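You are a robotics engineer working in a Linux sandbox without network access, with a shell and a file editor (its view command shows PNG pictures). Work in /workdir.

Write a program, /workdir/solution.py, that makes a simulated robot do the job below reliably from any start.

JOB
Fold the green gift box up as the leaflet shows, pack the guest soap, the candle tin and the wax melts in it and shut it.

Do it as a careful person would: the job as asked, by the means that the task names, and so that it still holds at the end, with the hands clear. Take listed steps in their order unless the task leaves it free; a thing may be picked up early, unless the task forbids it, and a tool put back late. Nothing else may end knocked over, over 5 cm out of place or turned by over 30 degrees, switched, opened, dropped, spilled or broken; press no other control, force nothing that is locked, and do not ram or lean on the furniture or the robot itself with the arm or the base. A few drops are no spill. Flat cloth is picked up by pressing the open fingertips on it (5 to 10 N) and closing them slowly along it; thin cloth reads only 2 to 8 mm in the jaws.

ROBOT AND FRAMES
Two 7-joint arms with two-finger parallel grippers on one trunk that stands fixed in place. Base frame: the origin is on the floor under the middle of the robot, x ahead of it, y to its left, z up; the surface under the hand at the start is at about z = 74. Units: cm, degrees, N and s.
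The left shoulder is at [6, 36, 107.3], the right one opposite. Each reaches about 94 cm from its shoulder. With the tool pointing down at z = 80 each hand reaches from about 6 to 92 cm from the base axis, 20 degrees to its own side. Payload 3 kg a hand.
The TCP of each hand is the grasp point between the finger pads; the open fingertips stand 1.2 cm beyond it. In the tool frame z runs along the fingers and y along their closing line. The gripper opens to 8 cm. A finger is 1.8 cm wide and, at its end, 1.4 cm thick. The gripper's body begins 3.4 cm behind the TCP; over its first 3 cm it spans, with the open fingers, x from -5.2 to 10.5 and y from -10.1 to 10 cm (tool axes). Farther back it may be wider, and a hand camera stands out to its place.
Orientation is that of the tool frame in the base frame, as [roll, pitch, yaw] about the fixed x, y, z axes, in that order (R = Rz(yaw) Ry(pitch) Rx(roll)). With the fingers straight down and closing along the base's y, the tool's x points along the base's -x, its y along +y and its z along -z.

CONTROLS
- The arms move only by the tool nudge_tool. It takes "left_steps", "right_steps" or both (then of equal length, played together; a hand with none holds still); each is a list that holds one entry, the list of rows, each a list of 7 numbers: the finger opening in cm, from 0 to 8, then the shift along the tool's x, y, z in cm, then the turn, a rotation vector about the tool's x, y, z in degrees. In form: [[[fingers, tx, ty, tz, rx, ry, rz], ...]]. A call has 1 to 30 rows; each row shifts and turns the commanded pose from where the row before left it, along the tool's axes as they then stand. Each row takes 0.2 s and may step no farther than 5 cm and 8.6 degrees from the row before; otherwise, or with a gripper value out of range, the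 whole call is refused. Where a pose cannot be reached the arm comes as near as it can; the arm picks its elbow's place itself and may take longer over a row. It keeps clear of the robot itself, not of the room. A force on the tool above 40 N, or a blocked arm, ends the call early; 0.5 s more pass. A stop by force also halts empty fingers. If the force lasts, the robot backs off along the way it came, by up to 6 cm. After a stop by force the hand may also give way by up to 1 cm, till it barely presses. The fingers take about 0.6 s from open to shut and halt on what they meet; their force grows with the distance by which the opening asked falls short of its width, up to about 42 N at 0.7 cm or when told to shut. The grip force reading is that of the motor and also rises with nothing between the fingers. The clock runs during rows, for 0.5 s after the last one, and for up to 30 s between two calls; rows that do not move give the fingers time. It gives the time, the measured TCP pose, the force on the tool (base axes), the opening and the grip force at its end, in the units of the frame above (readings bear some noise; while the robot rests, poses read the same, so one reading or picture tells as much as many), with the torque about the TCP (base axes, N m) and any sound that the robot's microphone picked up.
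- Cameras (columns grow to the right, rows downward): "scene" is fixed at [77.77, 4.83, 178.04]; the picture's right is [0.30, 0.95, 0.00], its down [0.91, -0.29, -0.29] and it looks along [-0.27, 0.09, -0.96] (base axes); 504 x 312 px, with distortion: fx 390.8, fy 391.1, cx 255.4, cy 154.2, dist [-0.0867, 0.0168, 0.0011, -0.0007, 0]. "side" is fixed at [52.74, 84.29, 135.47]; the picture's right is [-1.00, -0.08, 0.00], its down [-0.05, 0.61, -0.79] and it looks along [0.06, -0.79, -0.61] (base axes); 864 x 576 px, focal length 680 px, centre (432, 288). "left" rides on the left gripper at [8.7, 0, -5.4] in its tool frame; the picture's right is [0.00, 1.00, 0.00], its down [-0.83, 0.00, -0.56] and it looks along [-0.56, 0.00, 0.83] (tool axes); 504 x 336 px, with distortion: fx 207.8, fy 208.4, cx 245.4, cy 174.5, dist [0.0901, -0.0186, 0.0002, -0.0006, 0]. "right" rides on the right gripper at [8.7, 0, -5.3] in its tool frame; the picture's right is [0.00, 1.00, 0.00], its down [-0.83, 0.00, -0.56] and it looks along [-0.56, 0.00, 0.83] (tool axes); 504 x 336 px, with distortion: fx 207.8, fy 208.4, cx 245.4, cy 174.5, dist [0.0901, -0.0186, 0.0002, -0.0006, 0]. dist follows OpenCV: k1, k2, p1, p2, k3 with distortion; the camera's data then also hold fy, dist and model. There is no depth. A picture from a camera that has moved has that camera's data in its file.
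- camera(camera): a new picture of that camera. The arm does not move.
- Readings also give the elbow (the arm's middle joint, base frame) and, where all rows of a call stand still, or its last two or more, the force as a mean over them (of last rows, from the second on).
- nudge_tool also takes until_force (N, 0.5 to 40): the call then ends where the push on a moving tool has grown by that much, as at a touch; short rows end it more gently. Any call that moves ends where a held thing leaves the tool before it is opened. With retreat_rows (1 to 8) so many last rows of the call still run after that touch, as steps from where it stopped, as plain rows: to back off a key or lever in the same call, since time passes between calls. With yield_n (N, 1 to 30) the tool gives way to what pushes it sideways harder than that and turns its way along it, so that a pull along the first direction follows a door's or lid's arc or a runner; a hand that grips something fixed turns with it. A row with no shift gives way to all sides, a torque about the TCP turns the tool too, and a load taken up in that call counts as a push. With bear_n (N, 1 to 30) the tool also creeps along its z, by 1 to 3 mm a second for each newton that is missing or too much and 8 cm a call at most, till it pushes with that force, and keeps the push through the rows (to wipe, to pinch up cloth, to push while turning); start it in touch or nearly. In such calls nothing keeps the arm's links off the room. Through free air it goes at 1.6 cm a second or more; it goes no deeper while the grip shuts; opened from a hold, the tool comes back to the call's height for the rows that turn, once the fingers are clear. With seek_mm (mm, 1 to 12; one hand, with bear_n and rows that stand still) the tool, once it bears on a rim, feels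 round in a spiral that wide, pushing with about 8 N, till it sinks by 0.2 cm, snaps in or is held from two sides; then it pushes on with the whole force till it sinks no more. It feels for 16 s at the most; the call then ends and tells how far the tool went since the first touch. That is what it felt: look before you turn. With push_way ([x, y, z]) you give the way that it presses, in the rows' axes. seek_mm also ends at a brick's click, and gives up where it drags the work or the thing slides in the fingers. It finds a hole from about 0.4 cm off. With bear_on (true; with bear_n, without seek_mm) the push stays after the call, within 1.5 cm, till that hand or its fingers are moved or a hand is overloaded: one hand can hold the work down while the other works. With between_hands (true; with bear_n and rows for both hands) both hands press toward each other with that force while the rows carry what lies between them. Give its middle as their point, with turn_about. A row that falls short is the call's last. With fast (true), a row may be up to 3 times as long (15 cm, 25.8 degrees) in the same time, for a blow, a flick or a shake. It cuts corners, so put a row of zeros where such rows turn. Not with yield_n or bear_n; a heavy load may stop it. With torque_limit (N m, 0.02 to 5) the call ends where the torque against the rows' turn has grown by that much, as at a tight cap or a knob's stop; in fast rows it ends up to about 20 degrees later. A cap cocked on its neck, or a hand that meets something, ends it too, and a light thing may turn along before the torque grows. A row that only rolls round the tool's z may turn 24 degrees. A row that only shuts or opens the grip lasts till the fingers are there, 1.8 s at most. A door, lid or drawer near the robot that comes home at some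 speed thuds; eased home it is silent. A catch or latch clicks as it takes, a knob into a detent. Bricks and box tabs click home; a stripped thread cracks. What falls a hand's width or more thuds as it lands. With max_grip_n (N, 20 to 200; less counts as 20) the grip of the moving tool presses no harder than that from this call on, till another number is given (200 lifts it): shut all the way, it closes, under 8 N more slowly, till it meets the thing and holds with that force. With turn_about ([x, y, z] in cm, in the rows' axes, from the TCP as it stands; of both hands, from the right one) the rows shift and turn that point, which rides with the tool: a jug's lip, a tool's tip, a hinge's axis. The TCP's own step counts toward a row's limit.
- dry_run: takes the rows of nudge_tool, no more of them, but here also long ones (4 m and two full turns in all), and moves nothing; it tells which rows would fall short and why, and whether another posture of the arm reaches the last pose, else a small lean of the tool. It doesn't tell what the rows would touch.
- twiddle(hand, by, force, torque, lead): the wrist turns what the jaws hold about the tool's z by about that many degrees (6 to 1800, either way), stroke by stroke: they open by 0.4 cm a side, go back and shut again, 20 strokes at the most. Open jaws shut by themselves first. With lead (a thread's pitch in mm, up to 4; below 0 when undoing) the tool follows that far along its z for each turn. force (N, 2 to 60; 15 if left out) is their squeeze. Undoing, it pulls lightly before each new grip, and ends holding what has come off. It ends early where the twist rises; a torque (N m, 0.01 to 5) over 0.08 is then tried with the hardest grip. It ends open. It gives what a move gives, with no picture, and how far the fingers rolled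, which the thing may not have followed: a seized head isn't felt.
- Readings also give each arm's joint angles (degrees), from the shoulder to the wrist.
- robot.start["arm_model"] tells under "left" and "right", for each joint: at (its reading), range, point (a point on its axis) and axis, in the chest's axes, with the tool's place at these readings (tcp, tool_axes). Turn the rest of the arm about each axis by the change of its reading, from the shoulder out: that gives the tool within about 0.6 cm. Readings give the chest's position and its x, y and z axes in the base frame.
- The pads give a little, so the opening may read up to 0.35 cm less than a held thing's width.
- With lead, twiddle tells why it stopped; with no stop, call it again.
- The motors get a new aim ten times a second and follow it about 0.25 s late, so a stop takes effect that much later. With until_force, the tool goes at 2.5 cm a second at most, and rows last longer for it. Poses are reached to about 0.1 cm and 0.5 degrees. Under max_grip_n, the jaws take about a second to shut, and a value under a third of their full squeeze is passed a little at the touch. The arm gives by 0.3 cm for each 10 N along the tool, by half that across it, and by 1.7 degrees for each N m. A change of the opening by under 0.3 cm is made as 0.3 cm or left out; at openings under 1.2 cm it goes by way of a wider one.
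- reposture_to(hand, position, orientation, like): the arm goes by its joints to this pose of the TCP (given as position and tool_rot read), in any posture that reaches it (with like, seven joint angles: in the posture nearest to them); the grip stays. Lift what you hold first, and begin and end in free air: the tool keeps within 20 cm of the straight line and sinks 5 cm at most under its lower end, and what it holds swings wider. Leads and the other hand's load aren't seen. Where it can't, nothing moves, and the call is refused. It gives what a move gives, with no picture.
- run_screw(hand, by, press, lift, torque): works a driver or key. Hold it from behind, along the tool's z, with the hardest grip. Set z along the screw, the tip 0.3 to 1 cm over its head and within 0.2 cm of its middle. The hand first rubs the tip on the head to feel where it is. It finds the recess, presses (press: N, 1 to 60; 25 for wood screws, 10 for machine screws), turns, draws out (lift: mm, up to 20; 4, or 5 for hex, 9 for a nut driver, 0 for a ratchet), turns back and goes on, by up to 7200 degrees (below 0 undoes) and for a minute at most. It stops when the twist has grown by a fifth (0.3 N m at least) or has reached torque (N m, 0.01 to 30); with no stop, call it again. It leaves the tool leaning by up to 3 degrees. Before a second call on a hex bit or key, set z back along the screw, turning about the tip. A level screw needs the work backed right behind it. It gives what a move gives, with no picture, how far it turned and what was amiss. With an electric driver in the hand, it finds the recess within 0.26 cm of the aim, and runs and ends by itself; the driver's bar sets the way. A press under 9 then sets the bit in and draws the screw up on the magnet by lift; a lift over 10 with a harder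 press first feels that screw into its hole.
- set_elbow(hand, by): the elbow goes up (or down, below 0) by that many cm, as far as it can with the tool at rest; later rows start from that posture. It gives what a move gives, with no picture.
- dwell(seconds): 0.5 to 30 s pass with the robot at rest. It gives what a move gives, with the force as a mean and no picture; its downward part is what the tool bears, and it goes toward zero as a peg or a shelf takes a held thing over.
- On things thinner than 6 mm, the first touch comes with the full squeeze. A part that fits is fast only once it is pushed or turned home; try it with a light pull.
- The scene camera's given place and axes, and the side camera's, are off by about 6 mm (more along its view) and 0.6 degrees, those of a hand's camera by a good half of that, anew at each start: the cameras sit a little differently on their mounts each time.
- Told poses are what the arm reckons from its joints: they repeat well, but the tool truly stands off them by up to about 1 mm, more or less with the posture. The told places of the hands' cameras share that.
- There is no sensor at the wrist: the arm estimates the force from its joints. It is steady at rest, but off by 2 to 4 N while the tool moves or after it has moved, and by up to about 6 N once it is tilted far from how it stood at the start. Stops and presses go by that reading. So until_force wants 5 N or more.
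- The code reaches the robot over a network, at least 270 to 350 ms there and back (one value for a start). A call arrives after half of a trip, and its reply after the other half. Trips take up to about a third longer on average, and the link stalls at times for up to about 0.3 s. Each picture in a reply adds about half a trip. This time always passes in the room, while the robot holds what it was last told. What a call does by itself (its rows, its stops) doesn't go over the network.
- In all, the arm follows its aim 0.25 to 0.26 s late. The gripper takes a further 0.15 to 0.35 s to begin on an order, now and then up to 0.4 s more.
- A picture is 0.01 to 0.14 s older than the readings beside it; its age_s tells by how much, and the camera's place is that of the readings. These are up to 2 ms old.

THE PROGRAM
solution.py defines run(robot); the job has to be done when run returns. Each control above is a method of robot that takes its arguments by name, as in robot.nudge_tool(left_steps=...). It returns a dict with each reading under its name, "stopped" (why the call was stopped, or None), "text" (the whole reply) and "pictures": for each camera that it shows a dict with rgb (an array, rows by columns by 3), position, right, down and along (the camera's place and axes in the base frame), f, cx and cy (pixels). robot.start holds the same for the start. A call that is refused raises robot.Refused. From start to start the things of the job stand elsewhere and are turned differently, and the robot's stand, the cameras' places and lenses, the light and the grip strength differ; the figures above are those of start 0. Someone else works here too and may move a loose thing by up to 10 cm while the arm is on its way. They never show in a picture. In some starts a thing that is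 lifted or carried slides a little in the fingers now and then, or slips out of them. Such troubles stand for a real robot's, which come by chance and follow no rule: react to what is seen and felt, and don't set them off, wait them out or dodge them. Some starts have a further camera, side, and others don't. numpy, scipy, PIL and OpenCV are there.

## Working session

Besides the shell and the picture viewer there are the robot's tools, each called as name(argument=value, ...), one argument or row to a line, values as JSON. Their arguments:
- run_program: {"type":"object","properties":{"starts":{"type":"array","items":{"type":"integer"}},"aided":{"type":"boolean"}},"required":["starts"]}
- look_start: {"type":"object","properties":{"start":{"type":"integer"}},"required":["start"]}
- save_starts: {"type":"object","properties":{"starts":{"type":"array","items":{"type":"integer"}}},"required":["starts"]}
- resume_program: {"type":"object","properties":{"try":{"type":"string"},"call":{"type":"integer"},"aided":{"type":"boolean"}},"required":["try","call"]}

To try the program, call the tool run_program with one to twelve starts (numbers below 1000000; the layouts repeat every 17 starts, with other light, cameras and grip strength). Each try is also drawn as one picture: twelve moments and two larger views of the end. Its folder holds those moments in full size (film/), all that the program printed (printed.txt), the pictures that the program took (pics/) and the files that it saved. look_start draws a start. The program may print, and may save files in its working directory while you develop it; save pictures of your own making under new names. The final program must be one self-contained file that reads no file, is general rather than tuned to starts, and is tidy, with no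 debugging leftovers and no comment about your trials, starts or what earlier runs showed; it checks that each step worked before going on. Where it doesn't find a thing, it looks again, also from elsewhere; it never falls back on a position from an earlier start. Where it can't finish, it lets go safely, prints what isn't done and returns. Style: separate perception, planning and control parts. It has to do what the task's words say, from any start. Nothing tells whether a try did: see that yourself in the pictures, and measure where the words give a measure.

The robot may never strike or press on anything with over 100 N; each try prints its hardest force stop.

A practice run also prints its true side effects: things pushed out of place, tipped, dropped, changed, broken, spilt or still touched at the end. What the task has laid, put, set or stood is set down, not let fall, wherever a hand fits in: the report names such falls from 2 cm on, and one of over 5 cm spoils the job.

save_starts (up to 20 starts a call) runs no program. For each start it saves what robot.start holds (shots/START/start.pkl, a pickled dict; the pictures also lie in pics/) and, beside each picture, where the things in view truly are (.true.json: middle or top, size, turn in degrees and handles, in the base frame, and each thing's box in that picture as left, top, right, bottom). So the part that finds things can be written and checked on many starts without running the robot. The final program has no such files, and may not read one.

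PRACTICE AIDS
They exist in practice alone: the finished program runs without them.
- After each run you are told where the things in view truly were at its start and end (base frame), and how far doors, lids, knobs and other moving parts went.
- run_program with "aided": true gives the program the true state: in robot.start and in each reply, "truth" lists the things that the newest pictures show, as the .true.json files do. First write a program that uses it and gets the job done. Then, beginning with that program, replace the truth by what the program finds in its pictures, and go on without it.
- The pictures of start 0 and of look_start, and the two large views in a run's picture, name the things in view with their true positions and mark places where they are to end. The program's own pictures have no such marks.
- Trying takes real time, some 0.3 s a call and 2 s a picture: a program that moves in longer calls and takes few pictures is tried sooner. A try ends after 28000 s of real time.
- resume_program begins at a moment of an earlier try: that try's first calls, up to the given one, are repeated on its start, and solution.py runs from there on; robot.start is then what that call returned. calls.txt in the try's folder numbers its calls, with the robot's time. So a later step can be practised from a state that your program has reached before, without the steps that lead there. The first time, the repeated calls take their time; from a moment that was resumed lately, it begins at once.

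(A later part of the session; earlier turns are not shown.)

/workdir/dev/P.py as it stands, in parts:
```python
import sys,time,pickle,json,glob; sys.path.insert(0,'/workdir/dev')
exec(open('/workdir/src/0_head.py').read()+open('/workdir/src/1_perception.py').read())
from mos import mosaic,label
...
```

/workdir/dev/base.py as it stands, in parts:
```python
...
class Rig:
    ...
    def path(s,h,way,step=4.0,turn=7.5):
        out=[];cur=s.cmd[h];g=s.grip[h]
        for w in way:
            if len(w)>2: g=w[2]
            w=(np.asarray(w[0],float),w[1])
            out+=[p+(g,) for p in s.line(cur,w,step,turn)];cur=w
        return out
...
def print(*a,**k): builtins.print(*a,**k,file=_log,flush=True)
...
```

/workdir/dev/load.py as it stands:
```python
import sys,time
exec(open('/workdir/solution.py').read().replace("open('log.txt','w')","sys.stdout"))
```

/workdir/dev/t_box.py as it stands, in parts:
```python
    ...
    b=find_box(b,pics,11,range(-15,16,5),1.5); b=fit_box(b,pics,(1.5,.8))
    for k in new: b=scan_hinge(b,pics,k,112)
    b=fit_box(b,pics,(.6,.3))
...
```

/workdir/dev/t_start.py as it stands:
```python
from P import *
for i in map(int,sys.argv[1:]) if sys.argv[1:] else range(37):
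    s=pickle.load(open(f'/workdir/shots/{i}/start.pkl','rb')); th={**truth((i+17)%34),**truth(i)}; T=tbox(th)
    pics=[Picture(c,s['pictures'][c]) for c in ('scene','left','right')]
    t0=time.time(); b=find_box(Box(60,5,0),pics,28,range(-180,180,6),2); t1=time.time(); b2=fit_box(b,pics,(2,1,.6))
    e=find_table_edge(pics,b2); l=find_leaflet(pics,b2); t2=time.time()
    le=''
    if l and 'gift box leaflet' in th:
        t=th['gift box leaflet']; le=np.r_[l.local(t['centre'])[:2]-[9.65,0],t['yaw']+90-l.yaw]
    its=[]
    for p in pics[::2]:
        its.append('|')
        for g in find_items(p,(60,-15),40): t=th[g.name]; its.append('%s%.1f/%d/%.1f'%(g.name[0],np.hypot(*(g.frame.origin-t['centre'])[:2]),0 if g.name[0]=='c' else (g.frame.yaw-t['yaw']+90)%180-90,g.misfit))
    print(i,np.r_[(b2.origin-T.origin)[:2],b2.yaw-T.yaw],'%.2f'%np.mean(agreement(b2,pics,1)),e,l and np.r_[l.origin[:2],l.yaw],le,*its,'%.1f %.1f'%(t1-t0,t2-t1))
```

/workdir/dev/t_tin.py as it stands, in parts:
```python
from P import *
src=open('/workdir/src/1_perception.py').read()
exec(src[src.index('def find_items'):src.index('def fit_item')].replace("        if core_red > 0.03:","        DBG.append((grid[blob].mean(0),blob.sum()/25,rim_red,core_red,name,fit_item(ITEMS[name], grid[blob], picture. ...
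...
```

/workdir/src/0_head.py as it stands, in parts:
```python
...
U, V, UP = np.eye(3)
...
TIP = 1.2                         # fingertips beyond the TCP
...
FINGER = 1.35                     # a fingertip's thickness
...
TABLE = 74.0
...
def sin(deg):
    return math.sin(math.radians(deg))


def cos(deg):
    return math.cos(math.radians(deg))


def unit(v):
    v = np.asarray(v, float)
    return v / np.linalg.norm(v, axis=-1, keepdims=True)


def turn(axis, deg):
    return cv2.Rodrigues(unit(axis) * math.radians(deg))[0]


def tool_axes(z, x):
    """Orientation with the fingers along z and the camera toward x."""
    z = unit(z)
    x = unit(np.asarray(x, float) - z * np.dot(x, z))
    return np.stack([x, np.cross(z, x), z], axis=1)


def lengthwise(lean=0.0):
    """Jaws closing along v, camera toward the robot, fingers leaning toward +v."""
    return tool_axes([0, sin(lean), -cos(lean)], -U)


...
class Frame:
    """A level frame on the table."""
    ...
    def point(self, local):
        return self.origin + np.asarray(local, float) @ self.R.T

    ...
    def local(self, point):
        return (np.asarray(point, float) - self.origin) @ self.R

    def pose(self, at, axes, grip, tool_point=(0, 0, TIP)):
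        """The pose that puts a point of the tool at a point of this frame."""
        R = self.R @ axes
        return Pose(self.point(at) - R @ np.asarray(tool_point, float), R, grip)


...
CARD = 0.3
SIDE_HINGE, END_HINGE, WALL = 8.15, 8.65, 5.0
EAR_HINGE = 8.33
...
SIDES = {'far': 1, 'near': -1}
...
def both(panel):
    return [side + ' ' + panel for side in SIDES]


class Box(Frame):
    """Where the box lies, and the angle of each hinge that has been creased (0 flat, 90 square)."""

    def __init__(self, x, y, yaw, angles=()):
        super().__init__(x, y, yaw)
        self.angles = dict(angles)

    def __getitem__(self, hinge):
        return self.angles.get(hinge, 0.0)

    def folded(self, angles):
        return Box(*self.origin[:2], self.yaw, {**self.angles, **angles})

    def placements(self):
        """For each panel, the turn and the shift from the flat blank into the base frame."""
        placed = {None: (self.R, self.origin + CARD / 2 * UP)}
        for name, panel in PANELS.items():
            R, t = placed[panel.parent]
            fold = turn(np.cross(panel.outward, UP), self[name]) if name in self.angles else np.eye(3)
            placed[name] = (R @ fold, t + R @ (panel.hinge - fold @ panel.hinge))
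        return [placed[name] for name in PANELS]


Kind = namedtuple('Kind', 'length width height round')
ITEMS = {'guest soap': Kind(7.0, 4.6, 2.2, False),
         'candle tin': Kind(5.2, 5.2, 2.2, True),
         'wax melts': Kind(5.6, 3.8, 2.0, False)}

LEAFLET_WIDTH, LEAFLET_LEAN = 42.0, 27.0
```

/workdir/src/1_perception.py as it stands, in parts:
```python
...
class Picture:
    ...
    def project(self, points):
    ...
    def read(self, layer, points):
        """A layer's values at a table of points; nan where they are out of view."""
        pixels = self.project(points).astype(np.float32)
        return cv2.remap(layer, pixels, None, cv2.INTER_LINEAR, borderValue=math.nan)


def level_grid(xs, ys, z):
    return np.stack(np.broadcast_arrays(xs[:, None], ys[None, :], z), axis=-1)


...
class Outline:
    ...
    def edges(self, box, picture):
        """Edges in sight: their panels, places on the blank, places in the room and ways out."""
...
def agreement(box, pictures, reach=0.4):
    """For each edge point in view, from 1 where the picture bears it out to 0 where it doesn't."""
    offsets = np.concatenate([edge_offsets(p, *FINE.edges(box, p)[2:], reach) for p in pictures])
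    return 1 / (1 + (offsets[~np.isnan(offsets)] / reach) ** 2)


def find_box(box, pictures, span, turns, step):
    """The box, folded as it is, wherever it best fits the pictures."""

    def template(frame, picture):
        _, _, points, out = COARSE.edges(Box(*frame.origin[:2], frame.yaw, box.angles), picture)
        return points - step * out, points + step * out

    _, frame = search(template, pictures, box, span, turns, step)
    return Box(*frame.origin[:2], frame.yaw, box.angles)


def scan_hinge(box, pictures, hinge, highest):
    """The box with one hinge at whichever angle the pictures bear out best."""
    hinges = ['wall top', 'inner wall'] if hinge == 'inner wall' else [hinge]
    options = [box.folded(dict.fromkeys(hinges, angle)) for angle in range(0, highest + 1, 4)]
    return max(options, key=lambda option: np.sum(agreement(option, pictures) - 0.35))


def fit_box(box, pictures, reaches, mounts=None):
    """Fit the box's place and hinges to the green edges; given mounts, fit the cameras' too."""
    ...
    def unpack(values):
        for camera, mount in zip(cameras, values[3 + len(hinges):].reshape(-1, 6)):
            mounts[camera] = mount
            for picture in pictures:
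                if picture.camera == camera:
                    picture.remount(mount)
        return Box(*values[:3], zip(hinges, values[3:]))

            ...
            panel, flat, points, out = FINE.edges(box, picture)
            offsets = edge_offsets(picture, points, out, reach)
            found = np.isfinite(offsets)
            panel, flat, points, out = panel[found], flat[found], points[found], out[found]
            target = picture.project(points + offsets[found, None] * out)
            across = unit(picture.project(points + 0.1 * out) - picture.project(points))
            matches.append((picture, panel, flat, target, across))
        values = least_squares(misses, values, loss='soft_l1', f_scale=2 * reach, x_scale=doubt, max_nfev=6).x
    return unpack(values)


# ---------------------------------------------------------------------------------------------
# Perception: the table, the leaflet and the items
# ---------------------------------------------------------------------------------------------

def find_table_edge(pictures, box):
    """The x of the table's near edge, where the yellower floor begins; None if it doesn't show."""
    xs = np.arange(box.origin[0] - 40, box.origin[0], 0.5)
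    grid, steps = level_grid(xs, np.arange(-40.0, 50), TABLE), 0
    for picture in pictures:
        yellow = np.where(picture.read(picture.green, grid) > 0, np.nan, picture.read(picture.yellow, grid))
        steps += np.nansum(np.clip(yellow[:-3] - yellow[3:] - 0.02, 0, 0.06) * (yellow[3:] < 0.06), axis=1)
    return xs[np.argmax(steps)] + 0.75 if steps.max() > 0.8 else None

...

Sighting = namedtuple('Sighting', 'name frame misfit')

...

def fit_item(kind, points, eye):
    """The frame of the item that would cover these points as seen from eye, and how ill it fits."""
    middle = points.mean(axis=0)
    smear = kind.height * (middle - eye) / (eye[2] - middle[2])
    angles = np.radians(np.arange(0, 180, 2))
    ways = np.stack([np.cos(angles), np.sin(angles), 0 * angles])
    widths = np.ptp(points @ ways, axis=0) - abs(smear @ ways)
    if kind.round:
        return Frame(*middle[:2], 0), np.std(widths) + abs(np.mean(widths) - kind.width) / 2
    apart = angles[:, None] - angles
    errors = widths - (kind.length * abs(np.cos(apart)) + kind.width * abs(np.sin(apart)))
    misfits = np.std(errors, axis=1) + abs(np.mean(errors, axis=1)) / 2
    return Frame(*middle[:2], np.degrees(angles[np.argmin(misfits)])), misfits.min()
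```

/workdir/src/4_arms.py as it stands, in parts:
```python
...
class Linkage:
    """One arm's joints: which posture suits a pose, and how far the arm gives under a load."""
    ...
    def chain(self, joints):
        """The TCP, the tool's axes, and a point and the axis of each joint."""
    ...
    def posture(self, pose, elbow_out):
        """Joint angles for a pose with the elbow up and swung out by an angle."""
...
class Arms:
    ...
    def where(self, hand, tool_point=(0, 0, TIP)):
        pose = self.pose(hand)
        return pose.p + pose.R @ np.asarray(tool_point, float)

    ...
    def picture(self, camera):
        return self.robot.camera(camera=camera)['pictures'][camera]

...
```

View /workdir/v/a.png

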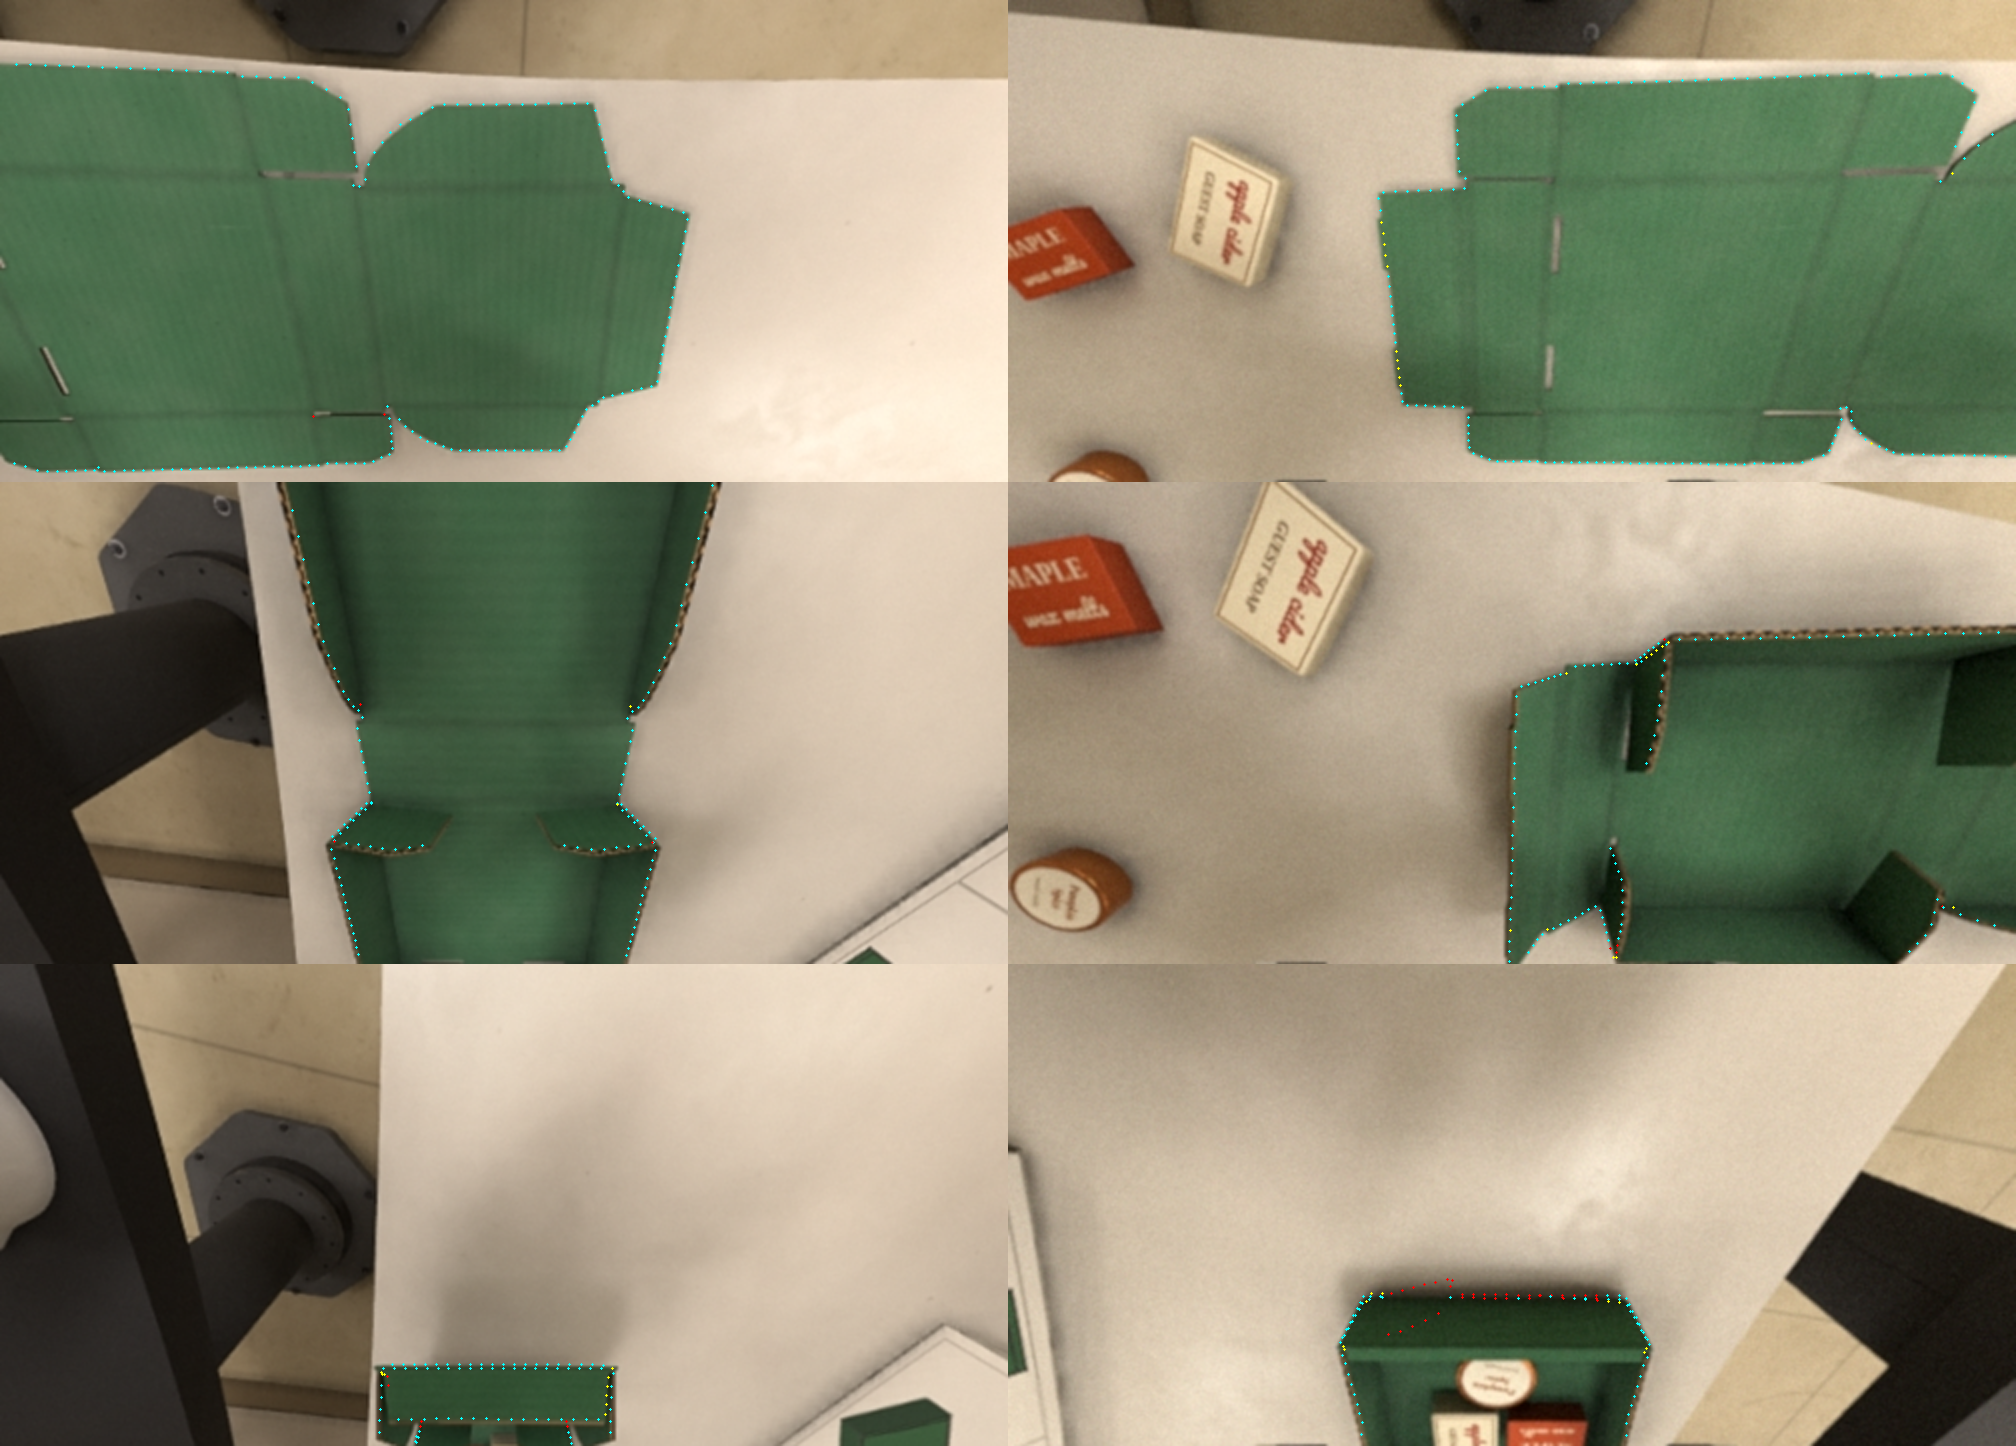

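```bash
cd /workdir; grep -h HEARD runs/07[0-9]*/log.txt | sort | uniq -c; sed -n 1,12p runs/076_start6/log.txt | cut -c1-150; python3 - <<'E'
import sys; sys.path.insert(0,'/workdir/dev')
exec(open('dev/load.py').read())
import pickle
s=pickle.load(open('shots/16/start.pkl','rb')); L=Linkage(s,'right')
for x in (80,83,85,87,89,91):
  for z in (0.9,8):
    o=[]
    for lean in (0,8,15):
        p=Frame(x,-27,74,0).pose((0,0,z),tool_axes([sin(lean),0,-cos(lean)],-U),8); j=L.posture(p,0); o.append('%.1f J4=%.0f'%(np.linalg.norm(L.chain(j)[0]-p.p),j[3]))
    print(x,z,o)
E
```

```text
      1 HEARD click, click
== stage 5 #0
centred l[ 0.23  8.05 11.99] F[-1.  1. -1.] g5.3 r[ 0.15 -8.34  1.7 ] F[ 1. -2. 11.] g0.9 FW=90 IW=106 LBE=88 LFE=90 LS=88 RBE=88 RFE=90 RS=88 WT=74 [
HEARD click, click
tabs 20 2.0 l[ 0.22  8.15 12.01] F[-1.  1. -0.] g5.3 r[ 0.2  -8.16  0.76] F[-6. -0. 18.] g2.0 FW=90 IW=94 LBE=88 LFE=91 LS=89 RBE=88 RFE=91 RS=89 WT=8
tabs 20 0.5 l[ 0.19  7.96 12.01] F[-1.  1. -1.] g5.3 r[ 0.24 -8.36  0.73] F[-5. -3. 22.] g0.9 FW=90 IW=91 LBE=88 LFE=90 LS=89 RBE=88 RFE=90 RS=89 WT=8
tabs 20 1.3 l[ 0.19  7.97 12.  ] F[-1.  1. -1.] g5.3 r[ 0.25 -8.27  0.7 ] F[-3. -0. 19.] g1.3 FW=90 IW=89 LBE=88 LFE=90 LS=89 RBE=88 RFE=90 RS=89 WT=9
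OFF right [ 0.02 -0.24 -0.87] [  0.   30.5  36.1 121.2 -30.9  38.   46. ]  #8
== stage 6 #8
   Q [-48, 25, 67, 144, -33, 23, -33] e[22, 43, 135] [0, 30, 36, 121, -31, 38, 46] e[28, -31, 131] 388.4
   Q [-108, 23, 118, 149, -20, 54, 39] e[10, 47, 138] [-24, 21, 59, 121, -16, 58, 34] e[23, -36, 135] 396.3
view l[-2.01 21.97 19.94] F[0. 1. 0.] g7.9 r[ -2.   -12.    19.95] F[ 1.  0. -1.] g8.0 FW=89 IW=89 LBE=88 LFE=90 LLW=90 LS=89 LF=20 RFE=90 RLW=91 WT=9
front pinched l[-2.08 22.11 20.01] F[-0.  1.  0.] g7.9 r[-0.15 -8.28  1.25] F[ 0. -1.  1.] g0.9 FW=90 IW=90 LBE=88 LFE=90 LLW=90 LS=89 RBE=88 RFE=90 R
80 0.9 ['0.0 J4=71', '0.0 J4=82', '0.0 J4=88']
80 8 ['0.0 J4=74', '0.0 J4=85', '0.0 J4=92']
83 0.9 ['0.0 J4=57', '0.0 J4=70', '0.0 J4=78']
83 8 ['0.0 J4=61', '0.0 J4=74', '0.0 J4=82']
85 0.9 ['0.0 J4=39', '0.0 J4=61', '0.0 J4=71']
85 8 ['0.0 J4=47', '0.0 J4=65', '0.0 J4=75']
87 0.9 ['1.1 J4=27', '0.0 J4=47', '0.0 J4=61']
87 8 ['0.6 J4=27', '0.0 J4=54', '0.0 J4=67']
89 0.9 ['2.4 J4=27', '0.6 J4=27', '0.0 J4=48']
89 8 ['1.9 J4=27', '0.0 J4=29', '0.0 J4=56']
91 0.9 ['3.8 J4=27', '2.1 J4=27', '0.5 J4=27']
91 8 ['3.3 J4=27', '1.4 J4=27', '0.0 J4=37']
```

```bash
cd /workdir; python3 - <<'E'
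s=open('src/0_head.py').read()
s=s.replace('''    def __init__(self, x, y, yaw, angles=()):
        super().__init__(x, y, yaw)
        self.angles = dict(angles)

    def __getitem__(self, hinge):
        return self.angles.get(hinge, 0.0)

    def folded(self, angles):
        return Box(*self.origin[:2], self.yaw, {**self.angles, **angles})
''','''    def __init__(self, x, y, yaw, angles=(), locked=False):
        super().__init__(x, y, yaw)
        self.angles, self.locked = dict(angles), locked

    def __getitem__(self, hinge):
        return 89.5 if self.locked and hinge in LOCKED_BY_TABS else self.angles.get(hinge, 0.0)

    def folded(self, angles):
        return Box(*self.origin[:2], self.yaw, {**self.angles, **angles}, self.locked)

    def at(self, x, y, yaw):
        return Box(x, y, yaw, self.angles, self.locked)

    def with_tabs_in(self):
        free = {hinge: angle for hinge, angle in self.angles.items() if hinge not in LOCKED_BY_TABS}
        return Box(*self.origin[:2], self.yaw, free, True)
''')
s=s.replace("self[name]) if name in self.angles else np.eye(3)","self[name])")
s=s.replace('''    return [side + ' ' + panel for side in SIDES]

''','''    return [side + ' ' + panel for side in SIDES]


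LOCKED_BY_TABS = ['front wall', 'wall top', 'inner wall', *both('side'), *both('front ear')]

''')
s=s.replace('''    def pose(self, at, axes, grip''','''    def offset(self, u, v, yaw=0.0):
        return Frame(*self.point((u, v, 0))[:2], self.yaw + yaw)

    def distance(self, other):
        return np.linalg.norm(other.origin - self.origin)

    def pose(self, at, axes, grip''')
s=s.replace('''def unit(v):''','''def wrapped(angle, period=360):
    return (angle + period / 2) % period - period / 2


def unit(v):''')
s=s.replace("Kind = namedtuple","GOAL = 6.8  # half the square within the box that the wings and the flap leave free\n\nKind = namedtuple")
s=s.replace("""         'candle tin': Kind(5.2, 5.2, 2.2, True),
         'wax melts': Kind(5.6, 3.8, 2.0, False)}""","""         'wax melts': Kind(5.6, 3.8, 2.0, False),
         'candle tin': Kind(5.2, 5.2, 2.2, True)}""")
s=s.replace("LEAFLET_WIDTH, LEAFLET_LEAN = 42.0, 27.0","""LEAFLET_WIDTH, LEAFLET_DEPTH, LEAFLET_HEIGHT, LEAFLET_LEAN = 42.0, 19.3, 26.5, 27.0


def rim_of(kind, margin=0.0):
    \"\"\"Points round an item's foot, in its own frame.\"\"\"
    angles = np.radians(np.arange(0, 360, 22.5))
    ring = np.c_[np.cos(angles), np.sin(angles), 0 * angles]
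    if not kind.round:
        ring /= abs(ring).max(axis=1, keepdims=True)
    return ring * [kind.length / 2 + margin, kind.width / 2 + margin, 0]""")
open('src/0_head.py','w').write(s)

s=open('src/1_perception.py').read()
s=s.replace("COARSE.edges(Box(*frame.origin[:2], frame.yaw, box.angles), picture)","COARSE.edges(box.at(*frame.origin[:2], frame.yaw), picture)")
s=s.replace("    return Box(*frame.origin[:2], frame.yaw, box.angles)\n","    return box.at(*frame.origin[:2], frame.yaw)\n")
s=s.replace("        return Box(*values[:3], zip(hinges, values[3:]))","        return box.at(*values[:3]).folded(dict(zip(hinges, values[3:])))")
s=s.replace('''    options = [box.folded(dict.fromkeys(hinges, angle)) for angle in range(0, highest + 1, 4)]
    return max(options, key=lambda option: np.sum(agreement(option, pictures) - 0.35))''','''    return best_borne_out([box.folded(dict.fromkeys(hinges, angle)) for angle in range(0, 105, 4)], pictures)''')
s=s.replace("def scan_hinge(box, pictures, hinge, highest):","def scan_hinge(box, pictures, hinge):")
s=s.replace('''def find_box(''','''def best_borne_out(boxes, pictures):
    return max(boxes, key=lambda box: np.sum(agreement(box, pictures) - 0.35))


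def find_box(''')
s=s.replace('''    return unpack(values)

''','''    return unpack(values)


def follow_box(box, pictures, outcome):
    """The box after a step that was meant to bring some of its hinges to these angles."""
    options = []
    for guess in [box.folded(outcome), box] if outcome else [box]:
        guess = fit_box(find_box(guess, pictures, 12, range(-20, 21, 5), 1.5), pictures, (1.5, 0.8))
        for hinge in outcome:
            if hinge != 'wall top':
                guess = scan_hinge(guess, pictures, hinge)
        options.append(fit_box(guess, pictures, (0.6, 0.3)))
    return best_borne_out(options, pictures)

''',1)
a=s.index("Sighting = namedtuple"); b=s.index("def fit_item")
s=s[:a]+'''Sighting = namedtuple('Sighting', 'misfit name frame')


def find_items(picture, around, span, known=()):
    """The items that a picture shows whole within a square, but for those known as (name, frame)."""
    scale = 5
    xs, ys = (middle + np.arange(-span, span, 1 / scale) for middle in around[:2])
    grid = level_grid(xs, ys, TABLE + 1.1)
    red, yellow = picture.read(picture.red, grid), picture.read(picture.yellow, grid)
    warmth = np.where(red < -0.08, -0.1, red + yellow)
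    coarse = np.clip(np.nan_to_num(warmth[::scale, ::scale]) * 500 + 50, 35, 255).astype(np.uint8)
    table = (cv2.resize(cv2.medianBlur(coarse, 15), warmth.shape[::-1]) - 50.0) / 500
    others = np.zeros_like(picture.red)
    for name, frame in known:
        foot = frame.point(rim_of(ITEMS[name], 0.2))
        hull = cv2.convexHull(np.int32(picture.project(np.r_[foot, foot + (ITEMS[name].height + CARD) * UP])))
        cv2.fillConvexPoly(others, hull, 1)
    mask = ndimage.binary_fill_holes((warmth - table > 0.05) & (picture.read(others, grid) == 0))
    mask = cv2.morphologyEx(np.uint8(mask), cv2.MORPH_OPEN, cv2.getStructuringElement(cv2.MORPH_ELLIPSE, (9, 9)))
    labels, count = ndimage.label(mask)
    unseen = ndimage.binary_dilation(np.isnan(red), iterations=2, border_value=1)
    sightings = []
    for label in range(1, count + 1):
        blob = labels == label
        if 15 < blob.sum() / scale ** 2 < 65 and not unseen[blob].any() and np.mean(red[blob]) > 0.025:
            names = ['wax melts'] if np.median(red[blob]) > 0.3 else ['guest soap', 'candle tin']
            sightings.append(min(fit_item(name, grid[blob], picture.position) for name in names))
    return sorted(sighting for sighting in sightings if sighting.misfit < 0.7)


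'''+'''def fit_item(name, points, eye):
    """How the item would have to lie to cover these points as seen from eye."""
    kind, middle = ITEMS[name], points.mean(axis=0)
    smear = kind.height * (middle - eye) / (eye[2] - middle[2])
    angles = np.radians(np.arange(0, 180, 2))
    ways = np.stack([np.cos(angles), np.sin(angles), 0 * angles])
    widths = np.ptp(points @ ways, axis=0) - abs(smear @ ways)
    apart = angles[:, None] - angles
    errors = widths - (kind.length * abs(np.cos(apart)) + kind.width * abs(np.sin(apart)))
    if kind.round:
        errors = widths[None] - kind.width
    misfits = np.std(errors, axis=1) + abs(np.mean(errors, axis=1) - 0.2) / 2
    return Sighting(misfits.min(), name, Frame(*middle[:2], np.degrees(angles[np.argmin(misfits)])))


def lies_in_box(picture, name, frame):
    """Whether something of the item's colour covers the green floor there."""
    top = frame.point(np.array([rim_of(ITEMS[name], -inset) for inset in (0.8, 1.5)]) + (ITEMS[name].height + CARD) * UP)
    red = picture.read(picture.red, top)
    return np.mean(red > (0.1 if name == 'wax melts' else -0.1)) > 0.6
'''
open('src/1_perception.py','w').write(s)
E
cat > src/3_planning.py <<'E'


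# ---------------------------------------------------------------------------------------------
# Planning
# ---------------------------------------------------------------------------------------------

Block = namedtuple('Block', 'frame half_u half_v height')

GRASP_HEIGHT = 0.9
WRIST_RANGE = (-65, 195)
PACKING = {'guest soap': (2.1, 3.0, 90), 'wax melts': (-3.7, 2.3, 0), 'candle tin': (0, -3.8, 90)}


class Scene:
    """What is known of the table and the things on it."""

    def __init__(self):
        self.table_edge = self.leaflet = self.box = None
        self.items, self.packed = {}, set()

    def obstacles(self, but):
        """Everything that the right hand must miss when it handles an item."""
        box, wall = self.box, WALL + CARD
        blocks = [Block(self.leaflet.offset(LEAFLET_DEPTH / 2, 0), LEAFLET_DEPTH / 2, LEAFLET_WIDTH / 2, LEAFLET_HEIGHT)]
        for name, frame in self.items.items():
            if name != but:
                kind = ITEMS[name]
                turns = (0, 45) if kind.round else (0,)
                shrink = 0.85 if kind.round else 1
                blocks += [Block(frame.offset(0, 0, by), shrink * kind.length / 2, shrink * kind.width / 2,
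                                 kind.height + CARD) for by in turns]
        if box.angles:
            blocks += [Block(box.offset(side * SIDE_HINGE, 0), CARD / 2, END_HINGE, wall) for side in (-1, 1)]
            blocks += [Block(box.offset(0, side * EAR_HINGE), SIDE_HINGE, 0.45, wall) for side in (-1, 1)]
            blocks.append(Block(box.offset(0, 22), SIDE_HINGE, 7, 16))
        return blocks

    def in_box(self, name):
        return bool(np.all(abs(self.box.local(self.items[name].point(rim_of(ITEMS[name])))[..., :2]) < GOAL + 0.6))


def gap(points, blocks):
    """How near the points, taken along their last axis but one, come to any of the blocks."""
    gaps = []
    for frame, half_u, half_v, height in blocks:
        beyond = abs(frame.local(points)) - [half_u, half_v, height]
        gaps.append(np.linalg.norm(np.maximum(beyond, 0), axis=-1) + np.minimum(beyond.max(axis=-1), 0))
    return np.min(gaps, axis=(0, -1))


class Grasp(namedtuple('Grasp', 'spot axes opening')):
    """A hold on an item from above: the jaws close across the spot's u."""

    def pose(self, z, grip):
        return self.spot.pose((0, 0, z), self.axes, grip)

    def hand_points(self, z=GRASP_HEIGHT):
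        """Points on the fingers, the gripper's body and its camera."""
        pad = self.opening / 2
        points = [(x, side * y, TIP) for side in (-1, 1) for x in (-0.9, 0, 0.9) for y in (pad, pad + FINGER + 0.1)]
        points += [(x, y, -5) for x in (-4, 4) for y in (-11.5, -6, 6, 11.5)] + [(12, 0, -6), (-6.5, 0, -6)]
        pose = self.pose(z, self.opening)
        return pose.p + np.array(points) @ pose.R.T


def work_place(scene):
    """Where the blank leaves room for the hands before the leaflet and lies well on the table."""
    hands = np.array([(24, -15, 0), (24, 15, 0), (21, 36, 0)])
    for x in np.arange(max(scene.table_edge + 16, 49), scene.table_edge + 11, -0.5):
        place = Frame(x, 6, -2)
        if np.all(scene.leaflet.local(place.point(hands))[:, 0] < 0):
            break
    return place


def lane(box, place):
    """The ground that the blank sweeps on its way to the work place, and the fingers there."""
    blocks = [Block(place.offset(0, 7), 16, 30, 9)]
    for part in np.linspace(0, 1, 8):
        x, y, _ = box.origin + part * (place.origin - box.origin)
        blocks.append(Block(Frame(x, y, box.yaw + part * wrapped(place.yaw - box.yaw)).offset(0, 7.4), 13.2, 26.8, 9))
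    return blocks


def in_the_way(scene, blocks):
    return [name for name, frame in scene.items.items() if gap(frame.point(rim_of(ITEMS[name])), blocks) < 1.5]


def lean_to_reach(frame, shoulder):
    """How far the fingers have to point outward to reach a place."""
    return np.interp(np.linalg.norm((frame.origin - shoulder)[:2]), [76, 82, 86, 90], [0, 14, 25, 38])


def plan_grasp(scene, name, shoulder, like=90):
    """The grasp with most room round the hand, near a wrist angle, and the room that it has."""
    kind, frame, blocks = ITEMS[name], scene.items[name], scene.obstacles(name)
    lean, outward = lean_to_reach(frame, shoulder), unit((frame.origin - shoulder) * [1, 1, 0])
    options = []
    for yaw in np.arange(-180, 360, 15) if kind.round else frame.yaw + np.arange(-360, 361, 180):
        spot = Frame(*frame.origin[:2], yaw)
        way = outward @ spot.R
        for spare in (1.4, 0.9, 0.5) if WRIST_RANGE[0] <= yaw <= WRIST_RANGE[1] else ():
            grasp = Grasp(spot, turn(np.cross(way, UP), lean) @ lengthwise(), kind.width + 2 * spare)
            points = grasp.hand_points()
            room = min(gap(points, blocks), spare)
            low = max(0, TABLE + 4 - points[:, 2][12:].min()) + abs(way[1]) * sin(lean) * 4
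            wide = max(0, abs(points[:, 1]).max() - abs(shoulder[1]) - 12)
            options.append((room - 0.3 * low - 0.1 * wide - 0.002 * abs(yaw - like), room, grasp))
    _, room, grasp = max(options, key=lambda option: option[0])
    return grasp, room


def plan_parking(scene, name, grasp, keep_clear):
    """The same grasp over the nearest free spot on the right hand's side of the table."""
    spots = level_grid(np.arange(scene.table_edge + 7, 73), np.arange(-38.0, -20), TABLE).reshape(-1, 1, 3)
    shifts = spots - grasp.spot.origin
    item = grasp.spot.point(rim_of(ITEMS[name])) + shifts
    room = np.minimum(gap(item, scene.obstacles(name)) - 2, gap(grasp.hand_points() + shifts, scene.obstacles(name)))
    cost = np.linalg.norm(shifts[:, 0], axis=1) - 8 * np.minimum(room, 2.5) - 30 * np.minimum(gap(item, keep_clear), 3.5)
    return grasp._replace(spot=Frame(*spots[np.argmin(cost), 0, :2], grasp.spot.yaw))


def plan_packing(scene, name, grasp):
    """The grasp over the item's place in the box, or over the nearest with room; None without any."""
    kind, box, (u, v, square) = ITEMS[name], scene.box, PACKING[name]
    spots = np.array([u, v, 0]) + level_grid(*[np.arange(-10, 10.1, 0.4)] * 2, CARD).reshape(-1, 1, 3)
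    options = []
    for by in (0, 90):
        yaws = box.yaw + square + by + np.arange(-360, 361, 180)
        yaw = min(yaws[(yaws >= WRIST_RANGE[0]) & (yaws <= WRIST_RANGE[1])], key=lambda yaw: abs(yaw - grasp.spot.yaw))
        centred = Grasp(Frame(*box.origin[:2], yaw), grasp.axes, kind.width + 0.9)
        item = centred.spot.point(rim_of(kind)) + box.way(spots)
        room = np.min([gap(item, scene.obstacles(name)),
                       gap(centred.hand_points() + box.way(spots), scene.obstacles(name)),
                       GOAL + 0.3 - abs(box.local(item)[..., :2]).max(axis=(1, 2))], axis=0)
        merit = np.minimum(room, 0.3) - 0.01 * np.linalg.norm(spots[:, 0, :2] - [u, v], axis=1) - by / 3000
        best = np.argmax(merit)
        options.append((merit[best], room[best], centred._replace(spot=Frame(*box.point(spots[best, 0])[:2], yaw))))
    _, room, target = max(options, key=lambda option: option[0])
    return target if room > 0.1 else None
E
cd dev; sed -i 's/b=scan_hinge(b,pics,k,112)/b=scan_hinge(b,pics,k)/' t_box.py; python3 t_start.py | cut -d'|' -f2- | cut -c1-130
```

```text
 w0.9/0/0.4 g1.1/0/0.4 c0.9/0/0.4 | w0.0/0/0.3 g0.6/0/0.5 1.8 1.2
 c0.7/0/0.4 g0.7/0/0.6 w0.6/2/0.7 | c0.6/0/0.4 g0.2/0/0.5 1.8 1.1
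 c0.7/0/0.4 w0.7/2/0.6 g0.8/0/0.6 | c0.4/0/0.3 w0.6/0/0.6 2.0 1.2
 g0.2/-5/0.6 | c0.1/0/0.2 w0.2/-3/0.3 1.8 1.0
 c0.9/0/0.6 g1.6/2/0.6 w1.6/3/0.6 | w0.5/-1/0.3 c0.6/0/0.4 g0.6/2/0.5 1.9 1.1
 c1.3/0/0.4 g1.4/2/0.6 w1.5/3/0.6 | w1.0/-1/0.2 c1.1/0/0.3 1.7 1.1
 c0.9/0/0.4 w0.7/-3/0.5 g0.5/4/0.6 | w0.4/-1/0.3 c0.4/0/0.3 1.9 1.0
 c1.4/0/0.4 g1.4/1/0.6 w1.4/-3/0.6 | 2.0 1.2
 c0.3/0/0.5 w0.1/0/0.6 g0.2/2/0.6 | w0.3/4/0.3 c0.3/0/0.4 g0.5/0/0.5 1.7 1.2
 c1.5/0/0.3 | w0.1/-1/0.2 c0.2/0/0.3 g0.1/2/0.6 2.1 1.1
 c0.4/0/0.4 w0.5/0/0.4 g0.7/2/0.6 | w0.1/0/0.3 g0.3/0/0.5 1.8 1.1
 g1.6/0/0.5 c1.4/0/0.5 w1.3/1/0.5 | w0.5/1/0.2 c0.5/0/0.4 g0.3/0/0.7 2.0 1.2
 c20.0/0/0.5 c1.1/0/0.5 w1.0/0/0.5 | g0.4/-1/0.4 1.8 1.1
 g0.3/-2/0.5 c0.3/0/0.5 w0.4/2/0.6 | c0.3/0/0.2 w0.1/-2/0.3 1.9 1.1
 c0.6/0/0.4 w0.4/2/0.6 g0.4/-2/0.7 | w0.6/2/0.3 c0.5/0/0.4 g0.8/2/0.5 2.0 1.1
 w1.3/0/0.4 g1.2/5/0.5 | c0.3/0/0.2 w0.8/-2/0.3 g0.6/3/0.6 1.7 1.2
 g1.1/1/0.6 c1.3/0/0.6 w1.4/-1/0.6 | w0.6/-1/0.3 g0.7/3/0.6 1.9 1.1
 g1.1/4/0.4 c0.9/0/0.5 | w0.1/0/0.3 c0.1/0/0.4 g0.1/0/0.6 1.8 0.8
 c0.5/0/0.6 w0.7/2/0.7 g0.7/4/0.7 | c0.2/0/0.3 w0.2/-2/0.3 1.9 0.9
 c0.3/0/0.4 g0.1/0/0.5 w0.2/2/0.6 | c0.6/0/0.2 w0.5/0/0.3 2.0 1.3
 g1.4/-1/0.4 w1.5/-1/0.6 | w0.2/-1/0.2 c0.2/0/0.4 g0.3/1/0.7 1.7 1.2
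 c1.0/0/0.4 w1.1/1/0.5 g1.2/0/0.6 | w0.4/-1/0.3 g0.9/2/0.3 1.9 0.9
 c0.6/0/0.3 w0.7/1/0.5 g0.5/2/0.6 | c0.4/0/0.3 w0.3/-1/0.3 1.9 1.2
 w0.8/1/0.4 c0.8/0/0.4 g1.0/0/0.5 | c0.4/0/0.2 w0.6/-1/0.3 g0.7/0/0.6 1.8 0.8
 c1.7/0/0.4 w1.9/-1/0.5 | c0.6/0/0.1 g0.8/1/0.6 2.0 1.1
 | w0.1/2/0.3 c0.1/0/0.4 g0.4/-2/0.7 1.9 1.0
 g1.5/2/0.4 c1.3/0/0.5 c44.1/0/0.5 w1.5/1/0.5 | w0.9/1/0.2 c1.2/0/0.3 g0.7/0/0.4 2.0 1.3
 g0.3/0/0.5 w0.1/0/0.6 c0.3/0/0.6 | w0.7/-2/0.3 g0.5/0/0.5 1.9 1.2
 g1.6/0/0.5 w1.5/-1/0.6 c44.3/0/0.6 c1.5/0/0.7 | w0.1/-1/0.3 1.9 1.2
 c0.9/0/0.3 w0.9/-2/0.4 | c0.2/0/0.3 g0.3/-3/0.7 1.9 1.1
 c0.8/0/0.4 | c0.4/0/0.2 g0.2/-2/0.5 1.9 1.3
 c1.0/0/0.4 g1.0/-2/0.4 w0.7/2/0.5 | w0.4/2/0.2 c0.4/0/0.4 g0.3/-4/0.7 2.0 1.3
 w0.4/0/0.5 g0.3/1/0.6 | c0.4/0/0.1 w0.5/0/0.2 g0.4/1/0.5 1.9 1.2
 c1.4/0/0.5 w1.1/-1/0.6 | w0.7/3/0.5 1.9 1.2
 w0.7/0/0.6 | w0.4/0/0.3 g0.3/0/0.6 2.0 1.2
 c1.4/0/0.5 g1.4/4/0.5 w1.5/-4/0.6 | w0.5/-2/0.3 c0.6/0/0.3 1.9 1.0
 g1.4/-1/0.4 c1.7/0/0.6 w1.6/-2/0.6 | c0.6/0/0.3 w0.6/0/0.3 1.9 1.2
```

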